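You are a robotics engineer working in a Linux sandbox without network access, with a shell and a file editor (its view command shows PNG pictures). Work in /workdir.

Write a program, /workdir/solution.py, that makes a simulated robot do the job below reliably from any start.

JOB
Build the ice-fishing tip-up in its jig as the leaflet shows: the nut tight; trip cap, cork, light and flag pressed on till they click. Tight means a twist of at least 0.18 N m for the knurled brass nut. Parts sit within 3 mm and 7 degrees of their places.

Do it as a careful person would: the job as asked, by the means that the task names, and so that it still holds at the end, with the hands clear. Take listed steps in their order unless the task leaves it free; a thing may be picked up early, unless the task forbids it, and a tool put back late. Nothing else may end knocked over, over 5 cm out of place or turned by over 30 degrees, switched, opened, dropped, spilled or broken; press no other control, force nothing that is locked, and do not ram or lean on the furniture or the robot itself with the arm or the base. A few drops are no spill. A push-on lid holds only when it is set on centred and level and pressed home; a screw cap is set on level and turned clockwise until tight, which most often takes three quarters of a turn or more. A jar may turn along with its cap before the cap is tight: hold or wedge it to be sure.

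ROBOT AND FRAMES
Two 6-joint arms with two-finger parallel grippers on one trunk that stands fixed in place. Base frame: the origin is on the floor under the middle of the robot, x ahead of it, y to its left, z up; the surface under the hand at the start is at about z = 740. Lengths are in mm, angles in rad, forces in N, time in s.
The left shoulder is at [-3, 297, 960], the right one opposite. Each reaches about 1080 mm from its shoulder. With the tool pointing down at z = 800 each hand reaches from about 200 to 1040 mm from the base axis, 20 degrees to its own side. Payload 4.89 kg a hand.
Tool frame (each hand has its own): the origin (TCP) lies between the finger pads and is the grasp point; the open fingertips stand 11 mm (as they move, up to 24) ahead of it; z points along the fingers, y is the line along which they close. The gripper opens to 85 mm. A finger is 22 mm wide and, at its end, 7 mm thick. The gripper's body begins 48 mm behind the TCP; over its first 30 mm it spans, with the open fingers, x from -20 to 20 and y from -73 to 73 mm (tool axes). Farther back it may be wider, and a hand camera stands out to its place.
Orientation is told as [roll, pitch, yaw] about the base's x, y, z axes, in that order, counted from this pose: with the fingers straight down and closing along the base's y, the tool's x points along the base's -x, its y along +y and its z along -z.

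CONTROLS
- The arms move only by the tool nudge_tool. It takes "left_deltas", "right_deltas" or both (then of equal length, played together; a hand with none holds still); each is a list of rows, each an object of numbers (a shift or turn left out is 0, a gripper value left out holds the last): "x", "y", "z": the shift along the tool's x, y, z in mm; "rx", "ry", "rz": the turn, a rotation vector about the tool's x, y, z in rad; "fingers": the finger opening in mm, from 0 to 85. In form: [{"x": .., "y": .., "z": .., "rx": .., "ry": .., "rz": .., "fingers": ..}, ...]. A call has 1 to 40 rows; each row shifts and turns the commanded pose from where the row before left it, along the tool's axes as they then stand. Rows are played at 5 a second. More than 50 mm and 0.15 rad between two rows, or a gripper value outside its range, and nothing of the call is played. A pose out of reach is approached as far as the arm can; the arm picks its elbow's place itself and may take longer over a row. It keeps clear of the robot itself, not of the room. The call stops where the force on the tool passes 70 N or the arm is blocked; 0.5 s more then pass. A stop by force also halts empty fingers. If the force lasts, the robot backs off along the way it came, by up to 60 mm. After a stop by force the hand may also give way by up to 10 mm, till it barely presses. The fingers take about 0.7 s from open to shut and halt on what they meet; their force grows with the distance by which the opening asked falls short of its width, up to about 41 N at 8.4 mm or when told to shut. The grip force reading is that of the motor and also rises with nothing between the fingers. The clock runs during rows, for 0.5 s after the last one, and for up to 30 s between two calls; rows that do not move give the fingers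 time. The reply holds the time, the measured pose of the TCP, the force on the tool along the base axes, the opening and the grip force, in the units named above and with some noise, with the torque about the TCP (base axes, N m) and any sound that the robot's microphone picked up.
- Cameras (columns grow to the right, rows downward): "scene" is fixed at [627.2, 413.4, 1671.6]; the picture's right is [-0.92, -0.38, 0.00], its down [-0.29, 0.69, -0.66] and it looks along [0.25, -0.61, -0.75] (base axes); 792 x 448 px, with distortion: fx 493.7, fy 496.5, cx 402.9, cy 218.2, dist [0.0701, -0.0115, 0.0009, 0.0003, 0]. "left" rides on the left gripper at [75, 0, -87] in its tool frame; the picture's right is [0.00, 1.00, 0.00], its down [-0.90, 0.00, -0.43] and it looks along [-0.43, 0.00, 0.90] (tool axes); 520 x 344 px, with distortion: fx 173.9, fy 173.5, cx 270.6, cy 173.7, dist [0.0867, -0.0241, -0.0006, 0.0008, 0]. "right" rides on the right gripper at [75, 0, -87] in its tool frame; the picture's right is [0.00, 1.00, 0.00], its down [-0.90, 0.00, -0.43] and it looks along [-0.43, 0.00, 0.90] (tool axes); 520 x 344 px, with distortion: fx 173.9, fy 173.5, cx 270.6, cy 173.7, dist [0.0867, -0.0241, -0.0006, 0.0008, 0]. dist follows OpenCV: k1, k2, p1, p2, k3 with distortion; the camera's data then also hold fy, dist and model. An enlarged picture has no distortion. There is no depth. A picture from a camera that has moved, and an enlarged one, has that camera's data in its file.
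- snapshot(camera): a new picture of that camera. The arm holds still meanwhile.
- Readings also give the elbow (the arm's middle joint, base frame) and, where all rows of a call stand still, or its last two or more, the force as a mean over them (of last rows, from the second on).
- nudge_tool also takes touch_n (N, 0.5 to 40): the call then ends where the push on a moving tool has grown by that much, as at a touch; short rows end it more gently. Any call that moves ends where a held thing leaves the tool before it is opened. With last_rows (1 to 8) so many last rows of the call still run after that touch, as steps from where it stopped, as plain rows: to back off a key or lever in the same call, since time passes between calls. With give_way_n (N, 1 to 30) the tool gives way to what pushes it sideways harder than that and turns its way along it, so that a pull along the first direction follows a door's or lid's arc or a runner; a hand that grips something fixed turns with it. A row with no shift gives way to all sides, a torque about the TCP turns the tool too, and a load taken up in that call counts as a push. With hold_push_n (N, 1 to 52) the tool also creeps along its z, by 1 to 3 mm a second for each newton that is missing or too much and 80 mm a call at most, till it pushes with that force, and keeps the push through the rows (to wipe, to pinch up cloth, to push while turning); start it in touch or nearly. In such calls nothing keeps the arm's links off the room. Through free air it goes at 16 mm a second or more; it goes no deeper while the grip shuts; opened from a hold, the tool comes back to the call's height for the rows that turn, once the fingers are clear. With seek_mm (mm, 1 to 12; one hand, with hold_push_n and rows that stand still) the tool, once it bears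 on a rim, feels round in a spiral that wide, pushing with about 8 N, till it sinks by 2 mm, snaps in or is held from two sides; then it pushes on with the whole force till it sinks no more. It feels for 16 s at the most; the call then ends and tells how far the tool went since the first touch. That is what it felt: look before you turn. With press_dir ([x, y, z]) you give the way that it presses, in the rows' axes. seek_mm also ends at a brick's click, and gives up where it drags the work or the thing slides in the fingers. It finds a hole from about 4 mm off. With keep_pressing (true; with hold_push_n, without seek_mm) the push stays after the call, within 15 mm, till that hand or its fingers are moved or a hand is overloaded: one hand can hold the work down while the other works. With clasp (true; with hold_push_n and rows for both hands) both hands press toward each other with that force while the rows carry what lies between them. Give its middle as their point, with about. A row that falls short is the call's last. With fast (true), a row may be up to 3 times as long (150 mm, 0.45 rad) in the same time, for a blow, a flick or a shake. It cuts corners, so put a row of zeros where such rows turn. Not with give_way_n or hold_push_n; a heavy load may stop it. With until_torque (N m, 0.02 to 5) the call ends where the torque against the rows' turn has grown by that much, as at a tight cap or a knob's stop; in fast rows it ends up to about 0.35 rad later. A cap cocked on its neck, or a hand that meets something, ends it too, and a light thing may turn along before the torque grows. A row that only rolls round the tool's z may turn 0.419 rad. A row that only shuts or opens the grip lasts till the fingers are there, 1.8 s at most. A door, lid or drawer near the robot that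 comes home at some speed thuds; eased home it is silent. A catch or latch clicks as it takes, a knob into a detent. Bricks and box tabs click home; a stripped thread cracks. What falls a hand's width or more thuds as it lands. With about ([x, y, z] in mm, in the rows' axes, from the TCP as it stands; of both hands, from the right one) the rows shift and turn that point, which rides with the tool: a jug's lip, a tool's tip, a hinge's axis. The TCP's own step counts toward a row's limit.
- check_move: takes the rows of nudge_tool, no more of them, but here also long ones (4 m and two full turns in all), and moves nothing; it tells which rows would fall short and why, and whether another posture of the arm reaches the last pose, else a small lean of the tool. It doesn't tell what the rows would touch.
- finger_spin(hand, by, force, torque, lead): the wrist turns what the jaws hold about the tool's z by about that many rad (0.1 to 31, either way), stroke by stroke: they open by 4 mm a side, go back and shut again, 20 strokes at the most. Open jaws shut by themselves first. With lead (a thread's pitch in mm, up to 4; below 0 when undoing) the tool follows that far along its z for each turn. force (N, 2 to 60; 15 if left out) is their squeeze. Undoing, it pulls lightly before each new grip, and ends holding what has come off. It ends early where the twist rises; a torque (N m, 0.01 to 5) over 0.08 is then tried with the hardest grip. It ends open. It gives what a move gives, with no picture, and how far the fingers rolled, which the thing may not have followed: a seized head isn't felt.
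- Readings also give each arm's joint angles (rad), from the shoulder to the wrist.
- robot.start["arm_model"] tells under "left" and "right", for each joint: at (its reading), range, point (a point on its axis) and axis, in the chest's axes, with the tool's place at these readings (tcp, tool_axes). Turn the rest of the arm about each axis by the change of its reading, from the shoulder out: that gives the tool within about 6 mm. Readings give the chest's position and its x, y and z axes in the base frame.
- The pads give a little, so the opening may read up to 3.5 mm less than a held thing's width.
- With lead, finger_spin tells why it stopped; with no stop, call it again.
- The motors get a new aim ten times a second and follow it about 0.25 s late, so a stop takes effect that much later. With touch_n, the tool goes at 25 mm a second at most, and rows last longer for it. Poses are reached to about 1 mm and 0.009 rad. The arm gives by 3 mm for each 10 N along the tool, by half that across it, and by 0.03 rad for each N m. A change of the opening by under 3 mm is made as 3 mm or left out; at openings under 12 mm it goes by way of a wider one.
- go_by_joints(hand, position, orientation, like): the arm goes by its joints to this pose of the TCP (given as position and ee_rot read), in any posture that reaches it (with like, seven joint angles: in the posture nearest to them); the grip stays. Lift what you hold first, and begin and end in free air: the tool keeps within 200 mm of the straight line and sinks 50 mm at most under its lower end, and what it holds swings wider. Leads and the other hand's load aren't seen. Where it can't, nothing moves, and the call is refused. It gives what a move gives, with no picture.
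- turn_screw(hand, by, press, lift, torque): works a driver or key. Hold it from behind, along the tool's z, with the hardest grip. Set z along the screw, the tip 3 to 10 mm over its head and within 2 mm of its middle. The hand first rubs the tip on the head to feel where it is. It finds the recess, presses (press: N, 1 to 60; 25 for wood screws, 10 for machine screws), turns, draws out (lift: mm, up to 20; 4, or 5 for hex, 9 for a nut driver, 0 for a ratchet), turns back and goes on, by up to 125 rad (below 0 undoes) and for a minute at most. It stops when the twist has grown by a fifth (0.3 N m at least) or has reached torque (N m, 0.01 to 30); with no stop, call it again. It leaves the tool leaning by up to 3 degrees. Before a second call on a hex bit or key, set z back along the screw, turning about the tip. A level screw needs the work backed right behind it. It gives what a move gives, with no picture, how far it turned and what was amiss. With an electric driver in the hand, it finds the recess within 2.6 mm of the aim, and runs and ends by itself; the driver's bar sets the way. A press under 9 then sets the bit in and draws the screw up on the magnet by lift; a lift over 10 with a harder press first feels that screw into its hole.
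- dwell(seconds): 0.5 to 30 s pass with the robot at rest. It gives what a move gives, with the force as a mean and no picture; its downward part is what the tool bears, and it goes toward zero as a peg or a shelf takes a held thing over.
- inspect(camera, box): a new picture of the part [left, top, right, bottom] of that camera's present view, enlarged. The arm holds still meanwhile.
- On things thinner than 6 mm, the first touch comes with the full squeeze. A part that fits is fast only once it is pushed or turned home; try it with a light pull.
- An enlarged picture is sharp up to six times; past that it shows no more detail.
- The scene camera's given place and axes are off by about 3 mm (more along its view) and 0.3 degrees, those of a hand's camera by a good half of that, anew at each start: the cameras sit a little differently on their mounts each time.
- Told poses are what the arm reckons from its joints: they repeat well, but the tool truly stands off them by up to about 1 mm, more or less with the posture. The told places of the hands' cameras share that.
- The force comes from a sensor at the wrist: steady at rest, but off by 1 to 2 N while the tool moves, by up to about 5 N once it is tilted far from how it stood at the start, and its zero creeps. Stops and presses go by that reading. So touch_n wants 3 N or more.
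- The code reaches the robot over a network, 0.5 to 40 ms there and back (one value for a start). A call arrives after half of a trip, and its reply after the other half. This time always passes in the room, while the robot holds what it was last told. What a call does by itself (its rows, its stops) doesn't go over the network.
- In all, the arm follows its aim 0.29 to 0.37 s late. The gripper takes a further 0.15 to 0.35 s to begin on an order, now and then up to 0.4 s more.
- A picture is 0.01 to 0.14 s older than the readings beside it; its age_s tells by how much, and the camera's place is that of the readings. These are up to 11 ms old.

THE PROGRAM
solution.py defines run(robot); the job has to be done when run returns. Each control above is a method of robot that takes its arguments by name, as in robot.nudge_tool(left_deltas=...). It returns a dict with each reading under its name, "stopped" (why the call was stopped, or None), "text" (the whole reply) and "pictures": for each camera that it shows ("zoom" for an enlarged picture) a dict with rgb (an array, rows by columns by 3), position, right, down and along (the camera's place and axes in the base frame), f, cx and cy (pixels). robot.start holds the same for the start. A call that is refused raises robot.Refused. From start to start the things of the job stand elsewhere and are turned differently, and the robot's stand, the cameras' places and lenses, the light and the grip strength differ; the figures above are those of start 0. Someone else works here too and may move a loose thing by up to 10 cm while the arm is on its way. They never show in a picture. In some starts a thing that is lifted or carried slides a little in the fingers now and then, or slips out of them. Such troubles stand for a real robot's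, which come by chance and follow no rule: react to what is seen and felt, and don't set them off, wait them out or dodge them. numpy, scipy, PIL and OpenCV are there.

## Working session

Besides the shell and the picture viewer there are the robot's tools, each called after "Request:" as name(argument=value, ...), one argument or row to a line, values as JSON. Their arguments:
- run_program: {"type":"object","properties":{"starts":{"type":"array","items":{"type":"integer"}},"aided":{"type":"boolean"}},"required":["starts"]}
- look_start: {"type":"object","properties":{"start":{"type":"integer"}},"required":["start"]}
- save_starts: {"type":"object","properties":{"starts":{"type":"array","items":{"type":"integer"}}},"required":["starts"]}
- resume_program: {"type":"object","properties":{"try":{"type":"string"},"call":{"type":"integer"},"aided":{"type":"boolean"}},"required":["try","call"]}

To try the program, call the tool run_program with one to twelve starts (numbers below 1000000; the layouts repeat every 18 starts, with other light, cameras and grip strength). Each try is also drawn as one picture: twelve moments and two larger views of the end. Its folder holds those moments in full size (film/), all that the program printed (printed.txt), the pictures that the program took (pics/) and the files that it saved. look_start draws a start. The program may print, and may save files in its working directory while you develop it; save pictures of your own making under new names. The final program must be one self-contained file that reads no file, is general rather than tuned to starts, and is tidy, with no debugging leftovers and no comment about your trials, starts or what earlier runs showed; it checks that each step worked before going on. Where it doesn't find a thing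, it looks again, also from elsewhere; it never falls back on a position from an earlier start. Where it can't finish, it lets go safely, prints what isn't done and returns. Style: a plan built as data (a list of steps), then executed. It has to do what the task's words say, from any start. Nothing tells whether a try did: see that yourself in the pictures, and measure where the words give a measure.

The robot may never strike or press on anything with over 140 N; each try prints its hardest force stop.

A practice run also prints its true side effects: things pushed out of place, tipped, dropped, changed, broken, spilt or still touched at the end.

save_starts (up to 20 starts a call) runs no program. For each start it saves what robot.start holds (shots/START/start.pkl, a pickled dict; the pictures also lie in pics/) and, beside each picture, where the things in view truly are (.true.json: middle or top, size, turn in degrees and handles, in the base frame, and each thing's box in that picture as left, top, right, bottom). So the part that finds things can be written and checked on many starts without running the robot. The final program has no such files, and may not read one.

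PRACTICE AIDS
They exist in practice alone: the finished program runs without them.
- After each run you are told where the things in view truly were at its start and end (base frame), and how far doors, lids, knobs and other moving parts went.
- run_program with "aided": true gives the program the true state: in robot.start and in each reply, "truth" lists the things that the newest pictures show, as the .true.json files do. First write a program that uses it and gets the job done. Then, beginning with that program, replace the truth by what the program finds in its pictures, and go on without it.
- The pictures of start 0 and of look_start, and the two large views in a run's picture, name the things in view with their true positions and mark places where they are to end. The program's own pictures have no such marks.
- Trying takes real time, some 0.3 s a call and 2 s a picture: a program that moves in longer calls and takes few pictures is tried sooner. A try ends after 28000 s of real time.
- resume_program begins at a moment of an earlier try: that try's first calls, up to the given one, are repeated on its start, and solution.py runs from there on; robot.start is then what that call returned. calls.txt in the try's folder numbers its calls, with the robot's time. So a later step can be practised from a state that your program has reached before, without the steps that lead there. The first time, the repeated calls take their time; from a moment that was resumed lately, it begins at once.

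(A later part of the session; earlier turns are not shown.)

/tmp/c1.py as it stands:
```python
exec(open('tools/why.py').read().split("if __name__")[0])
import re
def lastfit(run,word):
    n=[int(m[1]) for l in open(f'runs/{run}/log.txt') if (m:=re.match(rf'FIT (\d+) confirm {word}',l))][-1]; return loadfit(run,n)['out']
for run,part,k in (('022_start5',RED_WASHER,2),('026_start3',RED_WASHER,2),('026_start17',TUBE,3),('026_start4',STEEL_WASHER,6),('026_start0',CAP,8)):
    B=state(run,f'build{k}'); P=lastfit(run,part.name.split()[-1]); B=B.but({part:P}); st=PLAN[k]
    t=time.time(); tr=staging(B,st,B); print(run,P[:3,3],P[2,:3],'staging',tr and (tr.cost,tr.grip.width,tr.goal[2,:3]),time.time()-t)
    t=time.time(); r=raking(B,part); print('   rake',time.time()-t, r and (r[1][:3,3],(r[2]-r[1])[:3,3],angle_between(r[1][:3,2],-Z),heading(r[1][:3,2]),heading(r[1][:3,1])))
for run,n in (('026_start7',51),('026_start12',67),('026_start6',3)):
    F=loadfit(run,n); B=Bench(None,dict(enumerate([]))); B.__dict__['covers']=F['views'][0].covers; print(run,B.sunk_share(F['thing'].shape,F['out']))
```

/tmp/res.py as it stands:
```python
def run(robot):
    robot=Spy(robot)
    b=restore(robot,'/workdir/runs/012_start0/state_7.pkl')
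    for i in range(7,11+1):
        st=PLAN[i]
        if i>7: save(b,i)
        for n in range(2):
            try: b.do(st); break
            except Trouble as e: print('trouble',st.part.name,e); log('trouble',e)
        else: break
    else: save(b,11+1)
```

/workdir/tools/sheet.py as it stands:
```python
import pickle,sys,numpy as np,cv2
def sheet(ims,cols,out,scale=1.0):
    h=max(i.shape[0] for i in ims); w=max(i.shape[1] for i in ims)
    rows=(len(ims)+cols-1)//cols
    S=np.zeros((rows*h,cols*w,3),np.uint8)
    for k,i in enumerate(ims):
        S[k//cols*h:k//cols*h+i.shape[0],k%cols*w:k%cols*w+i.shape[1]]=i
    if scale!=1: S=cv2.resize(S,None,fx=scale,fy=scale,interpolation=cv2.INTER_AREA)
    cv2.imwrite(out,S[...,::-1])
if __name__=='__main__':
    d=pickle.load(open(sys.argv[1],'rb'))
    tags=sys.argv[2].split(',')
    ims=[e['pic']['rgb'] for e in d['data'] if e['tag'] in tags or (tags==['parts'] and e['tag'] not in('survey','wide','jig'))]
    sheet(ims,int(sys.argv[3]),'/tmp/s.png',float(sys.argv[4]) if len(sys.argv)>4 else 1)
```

```bash
cd /workdir; cat src/90_build.py; cat exp/debug.py exp/drop.py
```

```text
# ---------------------------------------------------------------------------
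# Building: bring each part to its seat, finish it and check it.
# ---------------------------------------------------------------------------

ATTEMPTS = 10
NUT_TORQUE, THREAD_PITCH = 0.3, 1.25
PRESSES = (14.0, 22.0, 32.0)
SEATED = 3.5


def is_askew(error):
    return np.hypot(*error[:2, 3]) > 4 or np.linalg.norm(turn_of(error)) > math.radians(6)


def seat_fit(views, step, goal):
    """Score and pose of a part that sits on or over its seat, however high and however turned."""
    shape, turns = step.part.shape, step.part.period and step.part is not SHAFT
    give = np.array([1, 1, 3, 1, 1, 2 if turns else 0.01])

    def fit(height, yaw):
        pose = fit_edges(views, shape, shift(z=height) @ goal @ turn(Z, yaw), give, 3.5)
        level = edge_support(views, shape, pose, [Z])
        return (level + edge_support(views, shape, pose)) / 2 + 0.12 * (height == 0) + 0.04 * (yaw == 0), height, level, pose

    heights = range(0, min(step.entry, 40), 5)
    fits = [fit(height, 0) for height in heights]
    if turns:
        _, height, level, _ = max(fits, key=lambda result: result[0])
        widest = step.part.period / 2 if step.finish == "press" else 24
        yaws = spaced(-widest, widest, math.degrees(6 / shape.half[0]))
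        fits += [fit(*place) for place in itertools.product([height] if level > BORNE_OUT else heights, yaws)]
    _, _, level, pose = max(fits, key=lambda result: result[0])
    return (level + 0.6 * colour_support(views, shape, pose)) * (level > SEEN), pose


class Builder(Handler):
    """Offered is the transfer that last brought a part to its seat, with its goal in the seat's frame."""
    offered = None
    fastened = False

    def persist(self, work, step):
        """Repeat some work on a step till it tells that it is done."""
        for attempt in range(ATTEMPTS):
            try:
                if work(step):
                    return
            except Trouble as trouble:
                print(f"Setback: {trouble}.")
                self.free_hand()
                if attempt == 3 or isinstance(trouble, Bump):
                    self.look_again([later.part for later in PLAN[PLAN.index(step) + 1:]])
        raise Trouble(f"the {step.part.name} can't be put in place")

    def clear(self, step):
        """Before building, move a part that lies on the jig, or would be roofed or shut in by the growing tip-up."""
        part, later = step.part, foreseen(self.bench, step)
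        if (pose := self.bench.poses.get(part)) is None:
            self.locate(part)
            return False
        site = [JIG] + PARTS[:PARTS.index(part)]
        apart = min(gap((part.shape, pose), (thing.shape, fallen(thing, later.poses[thing])), 120) for thing in site)
        if apart < 120 and (apart < 10 or not (building(later, step).search(pose, EASY) or staging(later, step, later))):
            self.stage(step, self.locate(part))
        return True

    def stage(self, step, views):
        """Move a part to where it is easy to take, if there is a way."""
        if transfer := staging(self.bench, step, foreseen(self.bench, step)):
            self.take(step.part, transfer, views, fitted=False)
            self.set_down(transfer.goal, transfer.leave)
        return bool(transfer)

    def make_way(self, step):
        """Move a later part that lies close to this one or to its seat, if that can help; or else push this one elsewhere."""
        poses, shape = self.bench.poses, step.part.shape
        gaps = {later: min(gap((later.part.shape, poses[later.part]), (shape, pose), 70)
                           for pose in (poses[step.part], step.goal(self.bench)))
                for later in PLAN[PLAN.index(step) + 1:] if later.part in poses}
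        near = sorted((later for later in gaps if gaps[later] < 70), key=gaps.get)
        bare = self.bench.but({later.part: None for later in near})
        helps = near and (building(bare, step).search(poses[step.part]) or staging(bare, step, bare))
        return helps and any(self.stage(later, self.locate(later.part)) for later in near) or self.rake(step.part)

    def fetch(self, step):
        """Take the part with a hold that builds it in; where there is none, first move it or a neighbour."""
        part = step.part
        for moves in range(4):
            views = self.locate(part)
            self.bench = replace(self.bench, ghosts=())
            planner, pose = building(self.bench, step), self.bench.poses[part]
            transfer = planner.search(pose, EASY + 2 * moves)
            if not transfer and moves < 3 and self.stage(step, views):
                continue
            if transfer := transfer or planner.search(pose):
                self.take(part, transfer, views)
                return transfer
            if not self.make_way(step):
                break
        raise Trouble(f"there is no way to take the {part.name}")

    def build(self, step):
        """One round of work on a step: bring the part, or check it and mend what is amiss."""
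        finish, mend = {"lay": (self.lay, self.lay_anew), "screw": (self.screw, self.screw_anew),
                        "press": (self.press, self.press_on_top)}[step.finish]
        pose = self.offered and self.find_on_seat(step)
        seat, clicked = step.goal(self.bench), self.offered and step.finish == "press" and self.has_clicked()
        error = None if pose is None else inverse(seat) @ pose
        if clicked and pose is None:
            self.bench = replace(self.bench, ghosts=()).but({step.part: seat})
        elif pose is None or is_askew(error) and step.finish != "lay" and not self.fastened:
            self.find_hole(step)
            transfer = self.fetch(step)
            self.enter(step, transfer)
            finish(transfer)
            return False
        else:
            transfer, pose = replace(self.offered, goal=seat @ self.offered.goal), pose @ self.offered.goal
            seated = error[2, 3] < SEATED and (self.fastened or step.finish == "lay" and not is_askew(error))
            if not (seated or clicked):
                mend(step, transfer, pose)
                return False
            if is_askew(error):
                print(f"The {step.part.name} is fast, but seems to stand askew.")
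        self.offered = None
        return True

    def find_hole(self, step):
        """Tightening and pressing shift the flag stick, so its holes are looked at anew."""
        if step.base is ORANGE_STICK:
            views = self.close_looks(step.base, carry(step.goal(self.bench), [Z * 14]), border=40)
            pose = fit_edges(views, step.base.shape, self.bench.poses[step.base], np.array([1, 1, 0.3, 0.2, 0.2, 1.5]), 4)
            if edge_support(views, step.base.shape, pose) < SEEN:
                raise Trouble(f"the hole for the {step.part.name} isn't seen")
            self.note(step.base, pose)

    def enter(self, step, transfer):
        """Set the part on the shaft or into its hole: by sight, then also by touch and feel."""
        arm, goal = self.arm, transfer.goal
        inside = step.entry - min(9, step.entry / 2)
        self.bring(goal, step.entry + ENTRY_GAP)
        self.offered = replace(transfer, goal=inverse(step.goal(self.bench)) @ goal)
        self.fastened, arm.heard = False, ""
        wiggle = partial(self.wiggle, goal, 47 if step.part is SHAFT else 3)
        for remedy in (None, None, partial(self.feel, 4), wiggle, partial(self.feel, 7)):
            if self.follow_slide() > 4:
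                self.bring(goal, step.entry + ENTRY_GAP)
                self.follow_slide()
            arm.settle(shift(z=step.entry + 5) @ goal @ inverse(self.hold.held), point=self.hold.held[:3, 3])
            self.lower(goal, max(inside - 3, transfer.slide))
            rise = step.entry - 1 - self.height(goal)
            if remedy and self.height(goal) > inside:
                remedy()
                self.lower(goal, min(self.height(goal) - 1, max(inside - 3, transfer.slide)))
            if self.height(goal) <= inside:
                return
            arm.line(shift(z=step.entry + ENTRY_GAP - self.height(goal)) @ arm.aim, 8)
            self.follow_touch(rise)
        raise Trouble(f"the {step.part.name} doesn't go in")

    def push(self, poses, force, **options):
        """Go through poses while pushing straight down."""
        arm = self.arm
        arm.play(poses, hold_push_n=force, press_dir=[float(v) for v in -arm.aim[2, :3]], **options)
        self.check_grip()

    def feel(self, width):
        self.push([self.arm.aim] * 2, 8, seek_mm=width)

    def wiggle(self, goal, degrees):
        """Turn the part to and fro under a light push, till its sides meet their guides."""
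        start, centre = self.arm.aim, goal[:3, 3]
        angles = degrees * np.sin(np.linspace(0, 2 * math.pi, 40))
        poses = [about(centre, turn(Z, angle)) @ start for angle in angles]
        free = itertools.takewhile(lambda pose: self.bench.room(pose, self.arm.opening) > 0, poses[1:])
        self.push(poses[:1] + list(free), TOUCH, until_torque=0.4)

    def lay(self, transfer):
        """Lower the part till it rests, or as far as the fingers have room."""
        goal = transfer.goal
        for degrees in (0, 1.2, 3):
            if degrees and self.height(goal) > transfer.slide + 3:
                self.wiggle(goal, degrees)
            if self.height(goal) > transfer.slide + 3:
                self.lower(goal, transfer.slide or -3, TOUCH + 3, 3)
        self.let_go(goal, transfer.leave)

    def hover_over(self, transfer, pose):
        """Go to where the hand left the part, and give the transfer that takes it from there."""
        transfer = replace(transfer, come=transfer.leave, opening=transfer.grip.width + LETTING_GO)
        self.set_fingers(transfer.opening)
        self.travel(transfer.tool_at(pose, HOVER))
        return transfer

    def lay_anew(self, step, transfer, pose):
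        """Take hold of a part that has stuck on its way down, lift it a little, and set it straight."""
        transfer = self.hover_over(transfer, pose)
        self.note(step.part, pose)
        self.grasp(step.part, transfer)
        self.arm.line(shift(z=3) @ self.arm.aim)
        self.arm.line(shift(z=self.height(transfer.goal)) @ transfer.goal @ inverse(self.hold.held), touch_n=2 * TOUCH)
        self.lay(transfer)

    def screw(self, transfer):
        """Lower the nut onto the thread, let go of it and tighten it."""
        self.lower(transfer.goal, 0, 4)
        height = self.height(transfer.goal)
        self.arm.fingers(transfer.grip.width + 8)
        self.note(self.hold.part, transfer.goal)
        self.hold = None
        self.tighten(transfer, height)

    def screw_anew(self, step, transfer, pose):
        """Go on turning the nut; one that went tight too high up is first turned back."""
        height = (pose - transfer.goal)[2, 3]
        self.hover_over(transfer, shift(z=height) @ transfer.goal)
        self.arm.line(transfer.tool_at(shift(z=height) @ transfer.goal), 6, touch_n=TOUCH)
        if self.fastened:
            self.arm.call("finger_spin", hand=HAND, by=-4, force=40, torque=2 * NUT_TORQUE, lead=-THREAD_PITCH)
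        self.tighten(transfer, height)

    def tighten(self, transfer, height):
        """With the hand centred on the shaft, turn the nut till the twist has risen."""
        arm = self.arm
        for _ in range(5):
            arm.settle(transfer.tool_at(shift(z=max(height, 0.5)) @ transfer.goal))
            arm.call("finger_spin", hand=HAND, by=20, force=20, torque=NUT_TORQUE, lead=THREAD_PITCH)
            self.fastened = "rose to the torque" in arm.reading["text"]
            if self.fastened:
                break
            height -= 18 * THREAD_PITCH / (2 * math.pi)
        arm.line(shift(z=HOVER) @ arm.aim, 12, touch_n=2 * TOUCH)

    def has_clicked(self):
        return "snap" in self.arm.heard or "click" in self.arm.heard

    def press(self, transfer):
        """Press the part down ever harder till it clicks, unless it slides in the fingers."""
        goal = transfer.goal
        for force in PRESSES:
            if not self.has_clicked() and self.height(goal) > -4:
                self.lower(goal, self.height(goal) - 8 - force, force)
        self.fastened = self.has_clicked()
        self.let_go(goal, transfer.leave)

    def press_on_top(self, step, transfer, pose):
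        """Press on the part's top with the shut fingertips, harder than any of the catches needs."""
        arm, others = self.arm, self.bench.but({step.part: None})
        top = carry(pose, Z * step.part.shape.hull[:, 2].max())
        azimuth = heading(top - others.kinematics.base)
        tools = [facing(top, azimuth, tilt, roll, fingertip(0), 0) for tilt in (0, 10, 20, 30) for roll in (0, 90, -90)]
        self.set_fingers(0)
        if not any(others.room(tool, 0) > 3 and self.go(shift(z=15) @ tool) for tool in tools):
            raise Trouble(f"the top of the {step.part.name} is out of reach")
        above = arm.aim
        arm.line(shift(z=-20) @ above, 2, touch_n=TOUCH)
        self.fastened = bool(arm.line(shift(z=-39) @ arm.aim, 1, touch_n=40)) or self.has_clicked()
        arm.line(above, 12)

    def find_on_seat(self, step):
        """The part's pose on or over its seat, or None. The same pictures serve to place the shaft anew."""
        part, goal, shaft = step.part, step.goal(self.bench), self.bench.poses.get(SHAFT)
        points = carry(goal, part.shape.cloud)
        views = self.close_looks(part, np.vstack([points, carry(goal, [Z * (step.entry + 2)])]))
        score, pose = seat_fit(views, step, goal)
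        if score < step.proof + 0.15 * (pose[2, 3] > goal[2, 3] + SEATED):
            if part in self.bench.poses:
                self.note(part, fallen(part, self.bench.poses[part]))
            self.bench = replace(self.bench, ghosts=tuple((part.shape, shift(z=height) @ goal) for height in (0, 15)))
            return None
        high = pose[2, 3] - goal[2, 3]
        self.bench = replace(self.bench, ghosts=()).but({part: shift(z=-high * (high < SEATED)) @ pose})
        if step.base is SHAFT:
            give = np.array([0.3, 0.3, 0.1, 0.3, 0.3, 0.01])
            self.note(SHAFT, fit_edges(self.without(views, SHAFT), SHAFT.shape, shaft, give, 2))
        return pose

    def withdraw(self):
        """Leave the hand empty, open and well clear of the work."""
        self.free_hand()
        if not any(self.go(pose) for pose in self.retreats()):
            self.arm.line(shift(z=HOVER) @ self.arm.aim, 12, touch_n=TOUCH)
        self.set_fingers(OPEN)


def park(robot):
    """Take the idle arm out of the way."""
    arm = Arm(robot, OTHER_HAND)
    arm.line(shift(*arm.pose[:2, 3], 1150) @ FINGERS_DOWN)
    arm.line(shift(330, 520, 1150) @ FINGERS_DOWN)


def run(robot):
    builder, todo = Builder(robot), list(PLAN)
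    try:
        park(robot)
        builder.survey()
        for step in PLAN[1:]:
            builder.persist(builder.clear, step)
        for step in PLAN:
            builder.persist(builder.build, step)
            todo.remove(step)
    except (Trouble, robot.Refused) as trouble:
        print(f"Giving up: {trouble}.")
    try:
        builder.withdraw()
    except (Trouble, robot.Refused) as trouble:
        print(f"The hand isn't clear: {trouble}.")
    print(f"Not done: {', '.join(step.part.name for step in todo)}." if todo else "The tip-up is built.")
import pickle, time, re, traceback, os
np.set_printoptions(precision=2,suppress=True,linewidth=200)
LOG=open('log.txt','w'); T0=time.time(); TRUTH={}; NCALL=[0]; NPIC=[0]
NAMES={t.name:t for t in [JIG,HOLDER,RACK]+PARTS}
def log(*a): print(*a,file=LOG,flush=True)
_print=print
class Spy:
    def __init__(s,robot): s._r=robot; s.start=robot.start; s.Refused=robot.Refused
    def __getattr__(s,n):
        f=getattr(s._r,n)
        def g(**k):
            r=f(**k); NCALL[0]+=1
            for t in r.get('truth') or []: TRUTH[t['name']]=t
            if n!='inspect':
                rows=k.get('right_deltas') or []
                opt={a:(np.round(b,2).tolist() if isinstance(b,list) else b) for a,b in k.items() if not a.endswith('deltas') and a!='hand'}
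                extra=[l for l in r['text'].split('\n') if l and not l.startswith(('left_','right_','clock','chest','right joints','left joints'))]
                fi=rows[0].get('fingers') if rows else None
                ex=' '.join(extra).replace("the force on the tool changed by as much as was asked; the commanded pose now lies on the row's line, as far along as the tool got",'TOUCH').replace(' (right hand)','')
                log(f"  {NCALL[0]} {'' if n=='nudge_tool' else n} n{len(rows)}{'' if fi is None else ' f%.0f'%fi} {opt or ''} t={r['clock']:.0f} p={r['right_position']} F={r['right_force']} w={r['right_width']}", ex[:400])
            return r
        return g
def draw(v,S,P,im,col=(255,255,0),r=3):
    p,_=S.edges(carry(inverse(P),v.eye)); p=carry(P,p); p=p[v.sees(p)]
    for u in v.project(p): cv2.circle(im,tuple(int(round(a*4)) for a in u),r,col,-1,cv2.LINE_AA,2)
SHAPES={id(t.shape):t for t in NAMES.values()}
LAST={}
def record(who,t,views,pose,out,axes=np.eye(3),note=''):
    shape=t.shape
    d=(carry(out,shape.middle)-carry(pose,shape.middle))@axes; a=np.degrees(turn_of(out@inverse(pose)))@axes
    tr=TRUTH.get(t.name); NPIC[0]+=1
    log(f"FIT {NPIC[0]} {who} {t.name.split()[-1]} moved {np.round(d,1)} {np.round(a,1)} edge {edge_support(views,shape,out):.2f}/{edge_support(views,shape,out,list(axes.T)):.2f} at {np.round(out[:3,3],1)}", '' if not tr or 'centre' not in tr else f"err {np.round(carry(out,shape.middle)-tr['centre'],1)}"+(f" yaw {heading(out[:3,0]):.1f}/{tr.get('yaw')}" if who in('seat','hole') and t.period else ''),note)
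    if not views: return
    ims=[]
    for v in views[-3:]:
        im=v.rgb.copy(); draw(v,shape,out,im); ims.append(cv2.resize(im,(640,424),interpolation=cv2.INTER_AREA))
    cv2.imwrite(f'fit{NPIC[0]:03d}.jpg',np.hstack(ims)[:,:,::-1])
    pickle.dump(dict(name=t.name,who=who,pose=pose,out=out,axes=axes,views=[dict(jpg=cv2.imencode('.jpg',v.rgb,[1,97])[1],f=v.focal,c=v.centre,tool=v.tool,camera=v.camera,w=[w for w in range(90) if fingers_shape(w) is v.fingers[0]][0],covers=[(SHAPES[id(s)].name if id(s) in SHAPES else 'stand',p) for s,p in v.covers]) for v in views]),open(f'fit{NPIC[0]:03d}.pkl','wb'))
def around(cls,name,before=None,after=None):
    f=getattr(cls,name)
    def g(self,*a,**k):
        memo=before(self,*a) if before else None
        try: r=f(self,*a,**k)
        except Trouble as e:
            if after and name=='follow_slide': after(self,memo,'FAILED',*a)
            raise
        if after: after(self,memo,r,*a)
        return r
    setattr(cls,name,g)
def say(name,show=lambda *a:''): return lambda b,*a: log(f'> {name}',show(b,*a),f'[{time.time()-T0:.0f}s]')
def tdesc(b,part,tr,*a):
    t=tr.tool_at(b.bench.poses[part]); u=tr.goal@inverse(tr.held)
    return f"{part.name} cost {tr.cost:.1f} w{tr.grip.width:.0f}{' skew' if tr.grip.skew is not None else ''} tilt {angle_between(t[:3,2],-Z):.0f}/{angle_between(u[:3,2],-Z):.0f} slide {tr.slide} goal {np.round(tr.goal[:3,3],1)}"
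around(Handler,'take',say('take',tdesc)); around(Scout,'locate',say('locate',lambda b,t:t.name))
for n in ('enter','set_down','feel','wiggle','lay_anew','screw_anew','press_on_top','search','look_again','withdraw'): around(Builder,n,say(n))
around(Scout,'close_looks',None,lambda b,m,r,*a:LAST.update(views=r))
around(Handler,'hand_view',None,lambda b,m,r,*a:LAST.update(views=r))
around(Scout,'refined',None,lambda b,m,r,views,t,pose,w:w<3 and record('hover',t,views[-1:],pose,r))
around(Scout,'examine',None,lambda b,m,r,t,g:record('confirm',t,r[2],g[0],r[1],note=f'n{len(g)} score {r[0]:.2f} up {np.round(r[1][2,:3],1)}'))
def held_after(who):
    def f(b,m,r):
        T=LAST['views'][0].tool; h=b.hold
        record(who,h.part,LAST['views'],T@m,T@h.held@(h.misread if who=='slide' else np.eye(4)),T[:3,:3],f"misread {np.round(T[:3,:3].T@carry(T@h.held@h.misread-T@h.held,h.part.shape.middle),1)} {r}" if who=='learn' else r if isinstance(r,str) else f'shift {r:.1f}')
    return f
around(Handler,'learn_hold',lambda b:b.hold.held,held_after('learn'))
around(Handler,'follow_slide',lambda b:b.hold.held@b.hold.misread,held_after('slide'))
def seat_after(b,m,r,st):
    vs=b.without(LAST['views'],st.part); record('seat',st.part,vs,m,m if r is None else r,note='NOT FOUND' if r is None else f'askew {is_askew(inverse(m)@r)} fastened {b.fastened}')
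around(Builder,'find_on_seat',lambda b,st:st.goal(b.bench),seat_after)
around(Builder,'find_hole',lambda b,st:b.bench.poses[st.base],lambda b,m,r,st:st.base is ORANGE_STICK and record('hole',st.base,LAST['views'],m,b.bench.poses[st.base]))
def low_before(b,goal,*a):
    p=b.arm.pose@b.hold.held; return f"from {np.round(p[:3,3]-goal[:3,3],1)} lean {np.round(np.degrees(turn_of(p@inverse(goal))),1)}"
around(Handler,'lower',low_before,lambda b,m,r,goal,*a:log('   lower',np.round(a,1),m,'height %.1f'%b.height(goal)))
def spot_after(b,m,r,thing,views,*a):
    P=b.bench.poses.get(thing); tr=TRUTH.get(thing.name)
    log('spot',thing.name,r,'' if P is None else f"q {quality(views,thing.shape,P):.2f} at {np.round(P[:3,3])} up {np.round(P[2,:3],1)} {'' if not tr else np.round(carry(P,thing.shape.middle)-tr['centre'],1)}",f'[{time.time()-T0:.0f}s]')
around(Scout,'spot',None,spot_after)
def save(b,work,st):
    pickle.dump(dict(call=NCALL[0],poses={t.name:p for t,p in b.bench.poses.items()},stands=b.bench.stands,mat=b.bench.mat,kin=b.bench.kinematics.__dict__,mount=b.arm.mount,aim=b.arm.aim,lens=b.arm.lens),open(f'state_{work.__name__}{PLAN.index(st)}.pkl','wb'))
    if work.__name__=='build': log('STEP',PLAN.index(st),st.part.name,'call',NCALL[0])
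around(Builder,'persist',save)
def print(*a,file=None,**k):
    if file is None: log('PRINT',*a)
    _print(*a,file=file,**k)
_run=run
def run(robot):
    robot=Spy(robot)
    for t in robot.start.get('truth',[]): TRUTH[t['name']]=t
    _run(robot)
import random as _random
_R={}
def _rng(b):
    if 'r' not in _R:
        _R['r']=r=_random.Random(int(abs(b.arm.robot.start['right_position'][0]*1000+b.arm.lens['f']*1000))+SALT)
        _R['todo']=set(r.sample(PARTS,NDROP))|set(ALWAYS); log('INJECT will drop',[p.name for p in _R['todo']])
    return _R['r']
_bring=Handler.bring
def bring(self,goal,height):
    r=_rng(self); p=self.hold.part; arm=self.arm
    if p in _R['todo']:
        _R['todo'].discard(p); u=r.choice([0,0,r.uniform(0.1,0.6),r.uniform(0.6,1)])
        poses=self.bench.route(arm.aim,arm.read("joint angles")[JOINTS],shift(z=height)@goal@inverse(self.hold.held),arm.opening,self.load) or []
        arm.play(poses[:round(u*len(poses))])
        log('INJECT drop',p.name,'at share %.2f'%u,np.round(arm.pose[:3,3]))
        arm.fingers(arm.opening+8); arm.fingers(0); raise Trouble('injected drop')
    return _bring(self,goal,height)
Handler.bring=bring
SALT,NDROP,ALWAYS=0,4,[]
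```

```bash
cd /workdir; cat tools/tsl.sh; cat tools/tslide.py; cat /tmp/c4.py; cat tools/lib.py; sleep 240; cat /tmp/tsl_new.txt; ps aux | grep tslide | head -3
```

```text
export OMP_NUM_THREADS=1 OPENBLAS_NUM_THREADS=1; cd /workdir; python tools/tslide.py $1 0 & python tools/tslide.py $1 1; wait; python tools/tslide.py show $1
exec(open('tools/lib.py').read())
import re,collections
def cases():
    out=[]
    for f in sorted(glob.glob('runs/02[256]_start*/log.txt')):
        seen=set()
        for l in open(f):
            m=re.match(r'FIT (\d+) slide (\w+) .* edge ([\d.]+)/([\d.]+) .*shift ([\d.]+)',l)
            if m and float(m[5])<8:
                F=None
                if (m[2],int(m[1])//4) in seen: continue
                seen.add((m[2],int(m[1])//4)); out.append((f.split('/')[1],int(m[1])))
    return out
def old(views,shape,before):
    tool=views[0].tool
    def fit(slide):
        pose = fit_edges(views, shape, tool @ slide @ before, SLIDING, 4, tool[:3, :3])
        return (edge_support(views, shape, pose) + edge_support(views, shape, pose, [tool[:3, 0], tool[:3, 2]])) / 2, pose
    support, pose = fit(np.eye(4))
    slides = [shift(x, 0, z) for x, z in ((-5, 0), (5, 0), (0, 5), (0, -5), (-5, 5), (5, 5))]
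    if support < 0.7: slides += [about(Z * 15, turn(Y, angle)) for angle in range(-45, 46, 5)]
    other, other_pose = max(map(fit, slides), key=lambda result: result[0])
    if other > support + 0.15: support, pose = other, other_pose
    return support,pose
def main(which,half):
    est=old if which=='old' else lambda v,S,b:slid(v[0],S,v[0].tool@b)
    res=collections.defaultdict(list); t0=time.time()
    for k,(run,n) in enumerate(cases()):
        if k%2!=half: continue
        F=loadfit(run,n); v=F['views']; t=F['thing']; tool=v[0].tool; rng=np.random.default_rng(k)
        true=fit_edges(v,t.shape,F['out'],SLIDING,4,tool[:3,:3]); down=unit(-tool[2,:3]*(1,0,1))
        for kind in ('none','slide','swing','both'):
            P=np.eye(4)
            if kind in('slide','both'): P=shift(*carry(turn(Y,rng.normal(0,15)),down)*rng.uniform(3,14))
            if kind in('swing','both'): P=P@about(Z*15,turn(Y,rng.choice([-1,1])*rng.uniform(5,35 if kind=='swing' else 20)))
            before=inverse(P)@inverse(tool)@true if kind!='none' else inverse(tool)@F['out']
            s,pose=est(v,t.shape,before)
            e=np.linalg.norm((pose-true)[:2,3]); ez=abs((pose-true)[2,3]); a=angle_between(pose[:3,2],true[:3,2])
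            r='fail' if s<SEEN+.05 else 'ok' if e<2 and ez<4 and a<6 else 'off' if e<6 and ez<8 and a<15 else 'gross'
            res[t.name.split()[-1],kind].append(r)
    pickle.dump(dict(res),open(f'/tmp/sl_{which}{half}.pkl','wb')); print(time.time()-t0)
if sys.argv[1]=='show':
    R=collections.defaultdict(list)
    for h in (0,1):
        for k,v in pickle.load(open(f'/tmp/sl_{sys.argv[2]}{h}.pkl','rb')).items(): R[k]+=v; R['ALL',k[1]]+=v
    for p in sorted({k[0] for k in R}): print(f'{p:8}',' | '.join(kind+' '+'/'.join(str(R[p,kind].count(r)) for r in('ok','off','gross','fail')) for kind in('none','slide','swing','both')))
elif sys.argv[1]!='lib': main(sys.argv[1],int(sys.argv[2]))
exec(open('/tmp/c1.py').read().split("for run,part")[0])
ims=[]
for run,part,k in (('022_start5',RED_WASHER,2),('026_start3',RED_WASHER,2),('026_start17',TUBE,3),('026_start4',STEEL_WASHER,6)):
    B=state(run,f'build{k}'); pose=lastfit(run,part.name.split()[-1]); B=B.but({part:pose}); ims.append(topmap(B,.55,run)[100:,60:440])
    fingers=fingers_shape(0); planner, middle = Planner(B, part, pose), carry(pose, part.shape.middle); b=planner.bench
    floor = np.array([*middle[:2], max(TABLE, underside(part, pose)) + 1]); azimuth = heading(middle - B.kinematics.base)
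    slants = [(0, 0)] + list(itertools.product((15, 30, 45, 60), (0, -40, 40, -80, 80))); print(run)
    for way in strokes(b, part, pose)[:6]:
        c=collections.Counter()
        for (tilt, side), roll in itertools.product(slants, (0, 90, -90, 180)):
            tool = facing(floor, azimuth + side if tilt else heading(way), tilt, roll, 0, 0)
            corners = carry(tool, fingers.hull); tips = corners[corners[:, 2] < corners[:, 2].min() + 1].mean(axis=0)
            behind = (shift(*floor - tips - unit(way) * back) @ tool for back in range(8, 200, 3))
            first = next(tool for tool in behind if gap((fingers, tool), (part.shape, pose), 4) > 3); r='ok'
            for i,share in enumerate(np.linspace(0,1,7)):
                T=shift(*way*share+.5*Z)@first
                rs=dict(reach=1 if B.kinematics.joints(T) is not None else -1,head=b.headroom(fingers,T),fing=b.room_for(fingers,T,7),body=min(b.headroom(GRIPPER_BODY,T),b.room_for(GRIPPER_BODY,T,12))-5,arm=b.room(T,0))
                r=next((k+str(min(i,1)) for k,v in rs.items() if v<=.8),'ok')
                if r!='ok': break
            c[r]+=1
        print('  ',np.round(way),dict(c))
cv2.imwrite('/tmp/maps.png',np.hstack(ims)[:,:,::-1])
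import sys,pickle,glob,time,os
os.chdir('/workdir'); sys.path.insert(0,'tools')
for _f in sorted(glob.glob('src/*.py')): exec(compile(open(_f).read(),_f,'exec'))
np.set_printoptions(precision=2,suppress=True,linewidth=160)
from sheet import sheet
def load(k):
    return pickle.load(open(glob.glob(f'runs/00[89]_start{36+k}/data.pkl')[0],'rb'))
def mkview(e,mount=None): return View(e['pic'],e['tool'],CAMERA_MOUNT if mount is None else mount,fingers_shape(round(e['w'])))
def draw(v,S,P,im=None,col=(255,255,0),r=3):
    im=v.rgb.copy() if im is None else im
    p,_=S.edges(carry(inverse(P),v.eye)); p=carry(P,p); p=p[v.local(p)[:,2]>10]
    for u in v.project(p):
        if v.inside(u): cv2.circle(im,tuple(int(round(a*4)) for a in u),r,col,-1,cv2.LINE_AA,2)
    return im
ALL={t.name:t for t in [JIG,HOLDER,RACK,SHAFT,SPOOL,RED_WASHER,TUBE,PALE_STICK,ORANGE_STICK,STEEL_WASHER,NUT,CAP,CORK,LIGHT,FLAG]}
ALL['tip-up leaflet']=ALL['carburetor leaflet']=STAND
REF=pickle.load(open('exp/ref.pkl','rb'))
def loadfit(run,n):
    F=pickle.load(open(f'runs/{run}/fit{n:03d}.pkl','rb')); vs=[]
    for e in F['views']:
        v=View(dict(rgb=cv2.imdecode(e['jpg'],1),f=e['f'],cx=e['c'][0]+.5,cy=e['c'][1]+.5),e['tool'],inverse(e['tool'])@e['camera'],fingers_shape(e['w']))
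        v.covers=[((STAND if n=='stand' else ALL[n]).shape,p) for n,p in e['covers']]; vs.append(v)
    F['views']=vs; F['thing']=ALL[F['name']]; return F
def state(run,tag):
    S=pickle.load(open(f'runs/{run}/state_{tag}.pkl','rb')); K=Kinematics.__new__(Kinematics); K.__dict__.update(S['kin'])
    return Bench(K,{ALL[n]:p for n,p in S['poses'].items()},S['stands'],S['mat'])
COL=dict(black=(0,0,0),brass=(200,160,0),green=(0,220,0),orange=(255,120,30),pale=(230,210,150),paper=(235,235,235),red=(230,0,0),steel=(150,160,180),umber=(90,60,30),white=(255,255,255),wood=(160,80,30))
def topmap(B,sc=.62,title=''):
    im=np.full((int(1150*sc),int(900*sc),3),90,np.uint8)
    px=lambda p:np.int32(np.column_stack([(p[:,0]-380)*sc,(330-p[:,1])*sc]))
    cv2.fillConvexPoly(im,px(B.mat),(110,150,125))
    for S,P in sorted(B.covers,key=lambda c:-c[0].radius):
        for s in S.solids:
            o=px(outline_of(carry(P@s.pose,s.hull()))); cv2.fillConvexPoly(im,o,COL.get(s.colour,(60,100,60))); cv2.polylines(im,[o],True,(60,60,60))
    for r in (800,920,1000): cv2.circle(im,tuple(px(B.kinematics.base[None])[0].tolist()),int(r*sc),(0,0,255))
    cv2.putText(im,title,(8,30),0,1,(255,255,0),2); return im
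agent    10434  0.0  0.0   4320  2648 ?        S    02:14   0:00 grep tslide
```

```bash
cd /workdir; ls exp tools; cat exp/resume.py 2>/dev/null; cat /tmp/c1.py; cat tools/ed.py tools/build.sh tools/sum.sh tools/lg.sh; cat /tmp/tsl_new.txt
```

```text
exp:
M.pkl
base.py
collect.py
collect2.py
debug.py
drop.py
inject.py
mats.pkl
old_build.py.txt
probe_arm.py
ref.pkl
run1.py
seats.pkl
slides.pkl
solution_015.py
src_018
src_023

tools:
build.sh
colours.py
dims.py
dims2.py
ed.py
leaf.py
lg.sh
lib.py
map.py
mkref.py
mont.py
rect.py
res.sh
seats.py
sheet.py
slides.py
slides2.py
stand.py
sum.sh
tfall.py
tp.sh
tplan.py
ts.sh
tsearch.py
tsl.sh
tslide.py
tslide2.py
why.py
exec(open('tools/why.py').read().split("if __name__")[0])
import re
def lastfit(run,word):
    n=[int(m[1]) for l in open(f'runs/{run}/log.txt') if (m:=re.match(rf'FIT (\d+) confirm {word}',l))][-1]; return loadfit(run,n)['out']
for run,part,k in (('022_start5',RED_WASHER,2),('026_start3',RED_WASHER,2),('026_start17',TUBE,3),('026_start4',STEEL_WASHER,6),('026_start0',CAP,8)):
    B=state(run,f'build{k}'); P=lastfit(run,part.name.split()[-1]); B=B.but({part:P}); st=PLAN[k]
    t=time.time(); tr=staging(B,st,B); print(run,P[:3,3],P[2,:3],'staging',tr and (tr.cost,tr.grip.width,tr.goal[2,:3]),time.time()-t)
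    t=time.time(); r=raking(B,part); print('   rake',time.time()-t, r and (r[1][:3,3],(r[2]-r[1])[:3,3],angle_between(r[1][:3,2],-Z),heading(r[1][:3,2]),heading(r[1][:3,1])))
for run,n in (('026_start7',51),('026_start12',67),('026_start6',3)):
    F=loadfit(run,n); B=Bench(None,dict(enumerate([]))); B.__dict__['covers']=F['views'][0].covers; print(run,B.sunk_share(F['thing'].shape,F['out']))
def sub(f,a,b):
    import glob
    f=glob.glob('/workdir/src/'+f+'*')[0] if not f.endswith('.py') else f
    s=open(f).read(); assert s.count(a)==1,(f,a,s.count(a)); open(f,'w').write(s.replace(a,b))
#!/bin/bash
cd /workdir; python3 - "$@" <<'P'
import sys,glob
parts=[open(f).read().strip('\n') for f in sorted(glob.glob('src/*.py'))+sys.argv[1:]]
open('solution.py','w').write('\n\n\n'.join(parts)+'\n')
P
python3 -m py_compile solution.py
#!/bin/bash
# one-line summaries of a run's tries
for d in /workdir/runs/$1_start*; do f=$d/log.txt
echo "$(basename $d): $(grep -c '^> take' $f) takes, feel $(grep -c '> feel' $f) wig $(grep -c '> wiggle' $f) anew $(grep -cE '> (lay_anew|screw_anew|press_on_top)' $f) notseat $(grep -c 'NOT FOUND' $f) thud $(grep -c thud $f) snaps $(grep snap $f | grep -oE "touch_n': [0-9]+" | cut -d' ' -f2 | xargs) $(grep -oE '\[[0-9]+s\]' $f | tail -1)"; done
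#!/bin/bash
grep -vE "^  [0-9]+  n[0-9]+( f[1-9][0-9]*)?  t=[0-9]+ p=\[[^]]*\] F=\[[^]]*\] w=[0-9.]+ *$" /workdir/runs/$1/log.txt | sed -E "s/'touch_n'/T/; s/  +/ /g" | cut -c1-${2:-300}
```

```bash
cd /workdir; cat tools/res.sh; cat exp/inject.py; for r in 026_start4 026_start3 026_start17; do echo $r; grep -nE "INJECT|PRINT|STEP" runs/$r/log.txt | tail -16 | cut -c1-150; done; sleep 200; cat /tmp/tsl_new.txt
```

```text
#!/bin/bash
# res.sh TRY FIRST LAST : build a program that resumes from a saved state
cd /workdir; cat > /tmp/res.py <<P
def run(robot):
    robot=Spy(robot)
    b=restore(robot,'/workdir/runs/$1/state_$2.pkl')
    for i in range($2,$3+1):
        st=PLAN[i]
        if i>$2: save(b,i)
        for n in range(2):
            try: b.do(st); break
            except Trouble as e: print('trouble',st.part.name,e); log('trouble',e)
        else: break
    else: save(b,$3+1)
P
bash tools/build.sh exp/debug.py /tmp/res.py; grep "STATE $2 " runs/$1/log.txt
ONCE=set()
def once(k):
    if k in ONCE: return False
    ONCE.add(k); log('INJECT',k); return True
_enter=Builder.enter
def enter(self,step,tr):
    p,h=step.part,self.hold
    sight=unit((h.held[:3,3]-self.arm.mount[:3,3])*(1,0,1))
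    def lie(M):
        new=M@h.held; h.misread=inverse(new)@h.held@h.misread; h.held=new
    if 0 and once('shaft yaw'): lie(h.held@turn(Z,25)@inverse(h.held))
    if p is RED_WASHER and once('red sight'): lie(shift(*5*sight))
    if 0 and once('tube sight'): lie(shift(*-5*sight))
    if p is CORK and once('cork side'): lie(shift(0,4,0))
    if p in (CAP,FLAG) and once('yaw '+p.name): lie(h.held@turn(Z,11)@inverse(h.held))
    if p is STEEL_WASHER and once('washer on stick'):
        self.set_down(shift(38,0,0)@tr.goal,Z,anyhow=True); self.note(p,fallen(p,tr.goal)); raise Trouble('injected drop')
    if p is LIGHT and once('light on jig'):
        g=self.bench.poses[JIG]@shift(0,60,30)@inverse(shift(*step.goal(self.bench)[:3,3]))@tr.goal
        g=shift(*(carry(self.bench.poses[JIG],[25,60,140])-tr.goal[:3,3]))@tr.goal
        self.bring(g,0); self.let_go(fallen(p,g),Z); raise Trouble('injected drop')
    return _enter(self,step,tr)
Builder.enter=enter
_lay=Builder.lay
def lay(self,tr):
    p=self.hold.part
    if p in (PALE_STICK,ORANGE_STICK) and once('askew '+p.name):
        self.arm.line(about(tr.goal[:3,3],turn(Z,5))@self.arm.aim); self.lower(tr.goal,-3,8,3); return self.let_go(tr.goal,tr.leave)
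    return _lay(self,tr)
Builder.lay=lay
_tighten=Builder.tighten
def tighten(self,tr,height):
    if once('nut loose'):
        self.arm.call("finger_spin", hand=HAND, by=10, force=20, torque=NUT_TORQUE, lead=THREAD_PITCH)
        return self.arm.line(shift(z=HOVER) @ self.arm.aim, 12)
    return _tighten(self,tr,height)
Builder.tighten=tighten
026_start4
196:STEP 4 pale cross stick call 196
225:STEP 5 orange flag stick call 221
255:STEP 6 steel top washer call 247
272:INJECT drop steel top washer at share 0.34 [893. -71. 906.]
275:PRINT Setback: injected drop.
291:PRINT Setback: there is no way to take the steel top washer.
296:PRINT Setback: there is no way to take the steel top washer.
301:PRINT Setback: there is no way to take the steel top washer.
317:PRINT Setback: there is no way to take the steel top washer.
322:PRINT Setback: there is no way to take the steel top washer.
327:PRINT Setback: there is no way to take the steel top washer.
332:PRINT Setback: there is no way to take the steel top washer.
337:PRINT Setback: there is no way to take the steel top washer.
342:PRINT Setback: there is no way to take the steel top washer.
343:PRINT Giving up: the steel top washer can't be put in place.
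346:PRINT Not done: steel top washer, knurled brass nut, black trip cap, hook cork, green strike light, red signal flag.
026_start3
84:STEP 0 spool shaft call 85
114:STEP 1 line spool call 111
141:STEP 2 red drag washer call 134
156:INJECT drop red drag washer at share 0.79 [ 893. -222.  969.]
159:PRINT Setback: injected drop.
176:PRINT Setback: there is no way to take the red drag washer.
181:PRINT Setback: there is no way to take the red drag washer.
186:PRINT Setback: there is no way to take the red drag washer.
202:PRINT Setback: there is no way to take the red drag washer.
207:PRINT Setback: there is no way to take the red drag washer.
212:PRINT Setback: there is no way to take the red drag washer.
217:PRINT Setback: there is no way to take the red drag washer.
222:PRINT Setback: there is no way to take the red drag washer.
227:PRINT Setback: there is no way to take the red drag washer.
228:PRINT Giving up: the red drag washer can't be put in place.
231:PRINT Not done: red drag washer, black guide tube, pale cross stick, orange flag stick, steel top washer, knurled brass nut, black trip cap, hook 
026_start17
116:STEP 1 line spool call 122
146:STEP 2 red drag washer call 148
175:STEP 3 black guide tube call 173
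191:INJECT drop black guide tube at share 0.71 [ 891. -381.  964.]
194:PRINT Setback: injected drop.
211:PRINT Setback: there is no way to take the black guide tube.
216:PRINT Setback: there is no way to take the black guide tube.
221:PRINT Setback: there is no way to take the black guide tube.
237:PRINT Setback: there is no way to take the black guide tube.
242:PRINT Setback: there is no way to take the black guide tube.
247:PRINT Setback: there is no way to take the black guide tube.
252:PRINT Setback: there is no way to take the black guide tube.
257:PRINT Setback: there is no way to take the black guide tube.
262:PRINT Setback: there is no way to take the black guide tube.
263:PRINT Giving up: the black guide tube can't be put in place.
266:PRINT Not done: black guide tube, pale cross stick, orange flag stick, steel top washer, knurled brass nut, black trip cap, hook cork, green strik
776.4506797790527
837.7063584327698
ALL      none 226/0/0/0 | slide 189/31/6/0 | swing 178/37/10/1 | both 176/38/11/1
cap      none 16/0/0/0 | slide 15/1/0/0 | swing 12/3/1/0 | both 11/5/0/0
cork     none 15/0/0/0 | slide 6/6/3/0 | swing 4/5/6/0 | both 5/7/3/0
flag     none 15/0/0/0 | slide 15/0/0/0 | swing 15/0/0/0 | both 14/0/1/0
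light    none 17/0/0/0 | slide 16/1/0/0 | swing 15/2/0/0 | both 17/0/0/0
nut      none 16/0/0/0 | slide 15/1/0/0 | swing 16/0/0/0 | both 14/2/0/0
shaft    none 27/0/0/0 | slide 24/2/1/0 | swing 26/1/0/0 | both 25/1/1/0
spool    none 25/0/0/0 | slide 25/0/0/0 | swing 23/2/0/0 | both 25/0/0/0
stick    none 38/0/0/0 | slide 31/5/2/0 | swing 33/3/1/1 | both 32/3/2/1
tube     none 19/0/0/0 | slide 16/3/0/0 | swing 17/2/0/0 | both 15/3/1/0
washer   none 38/0/0/0 | slide 26/12/0/0 | swing 17/19/2/0 | both 18/17/3/0
```

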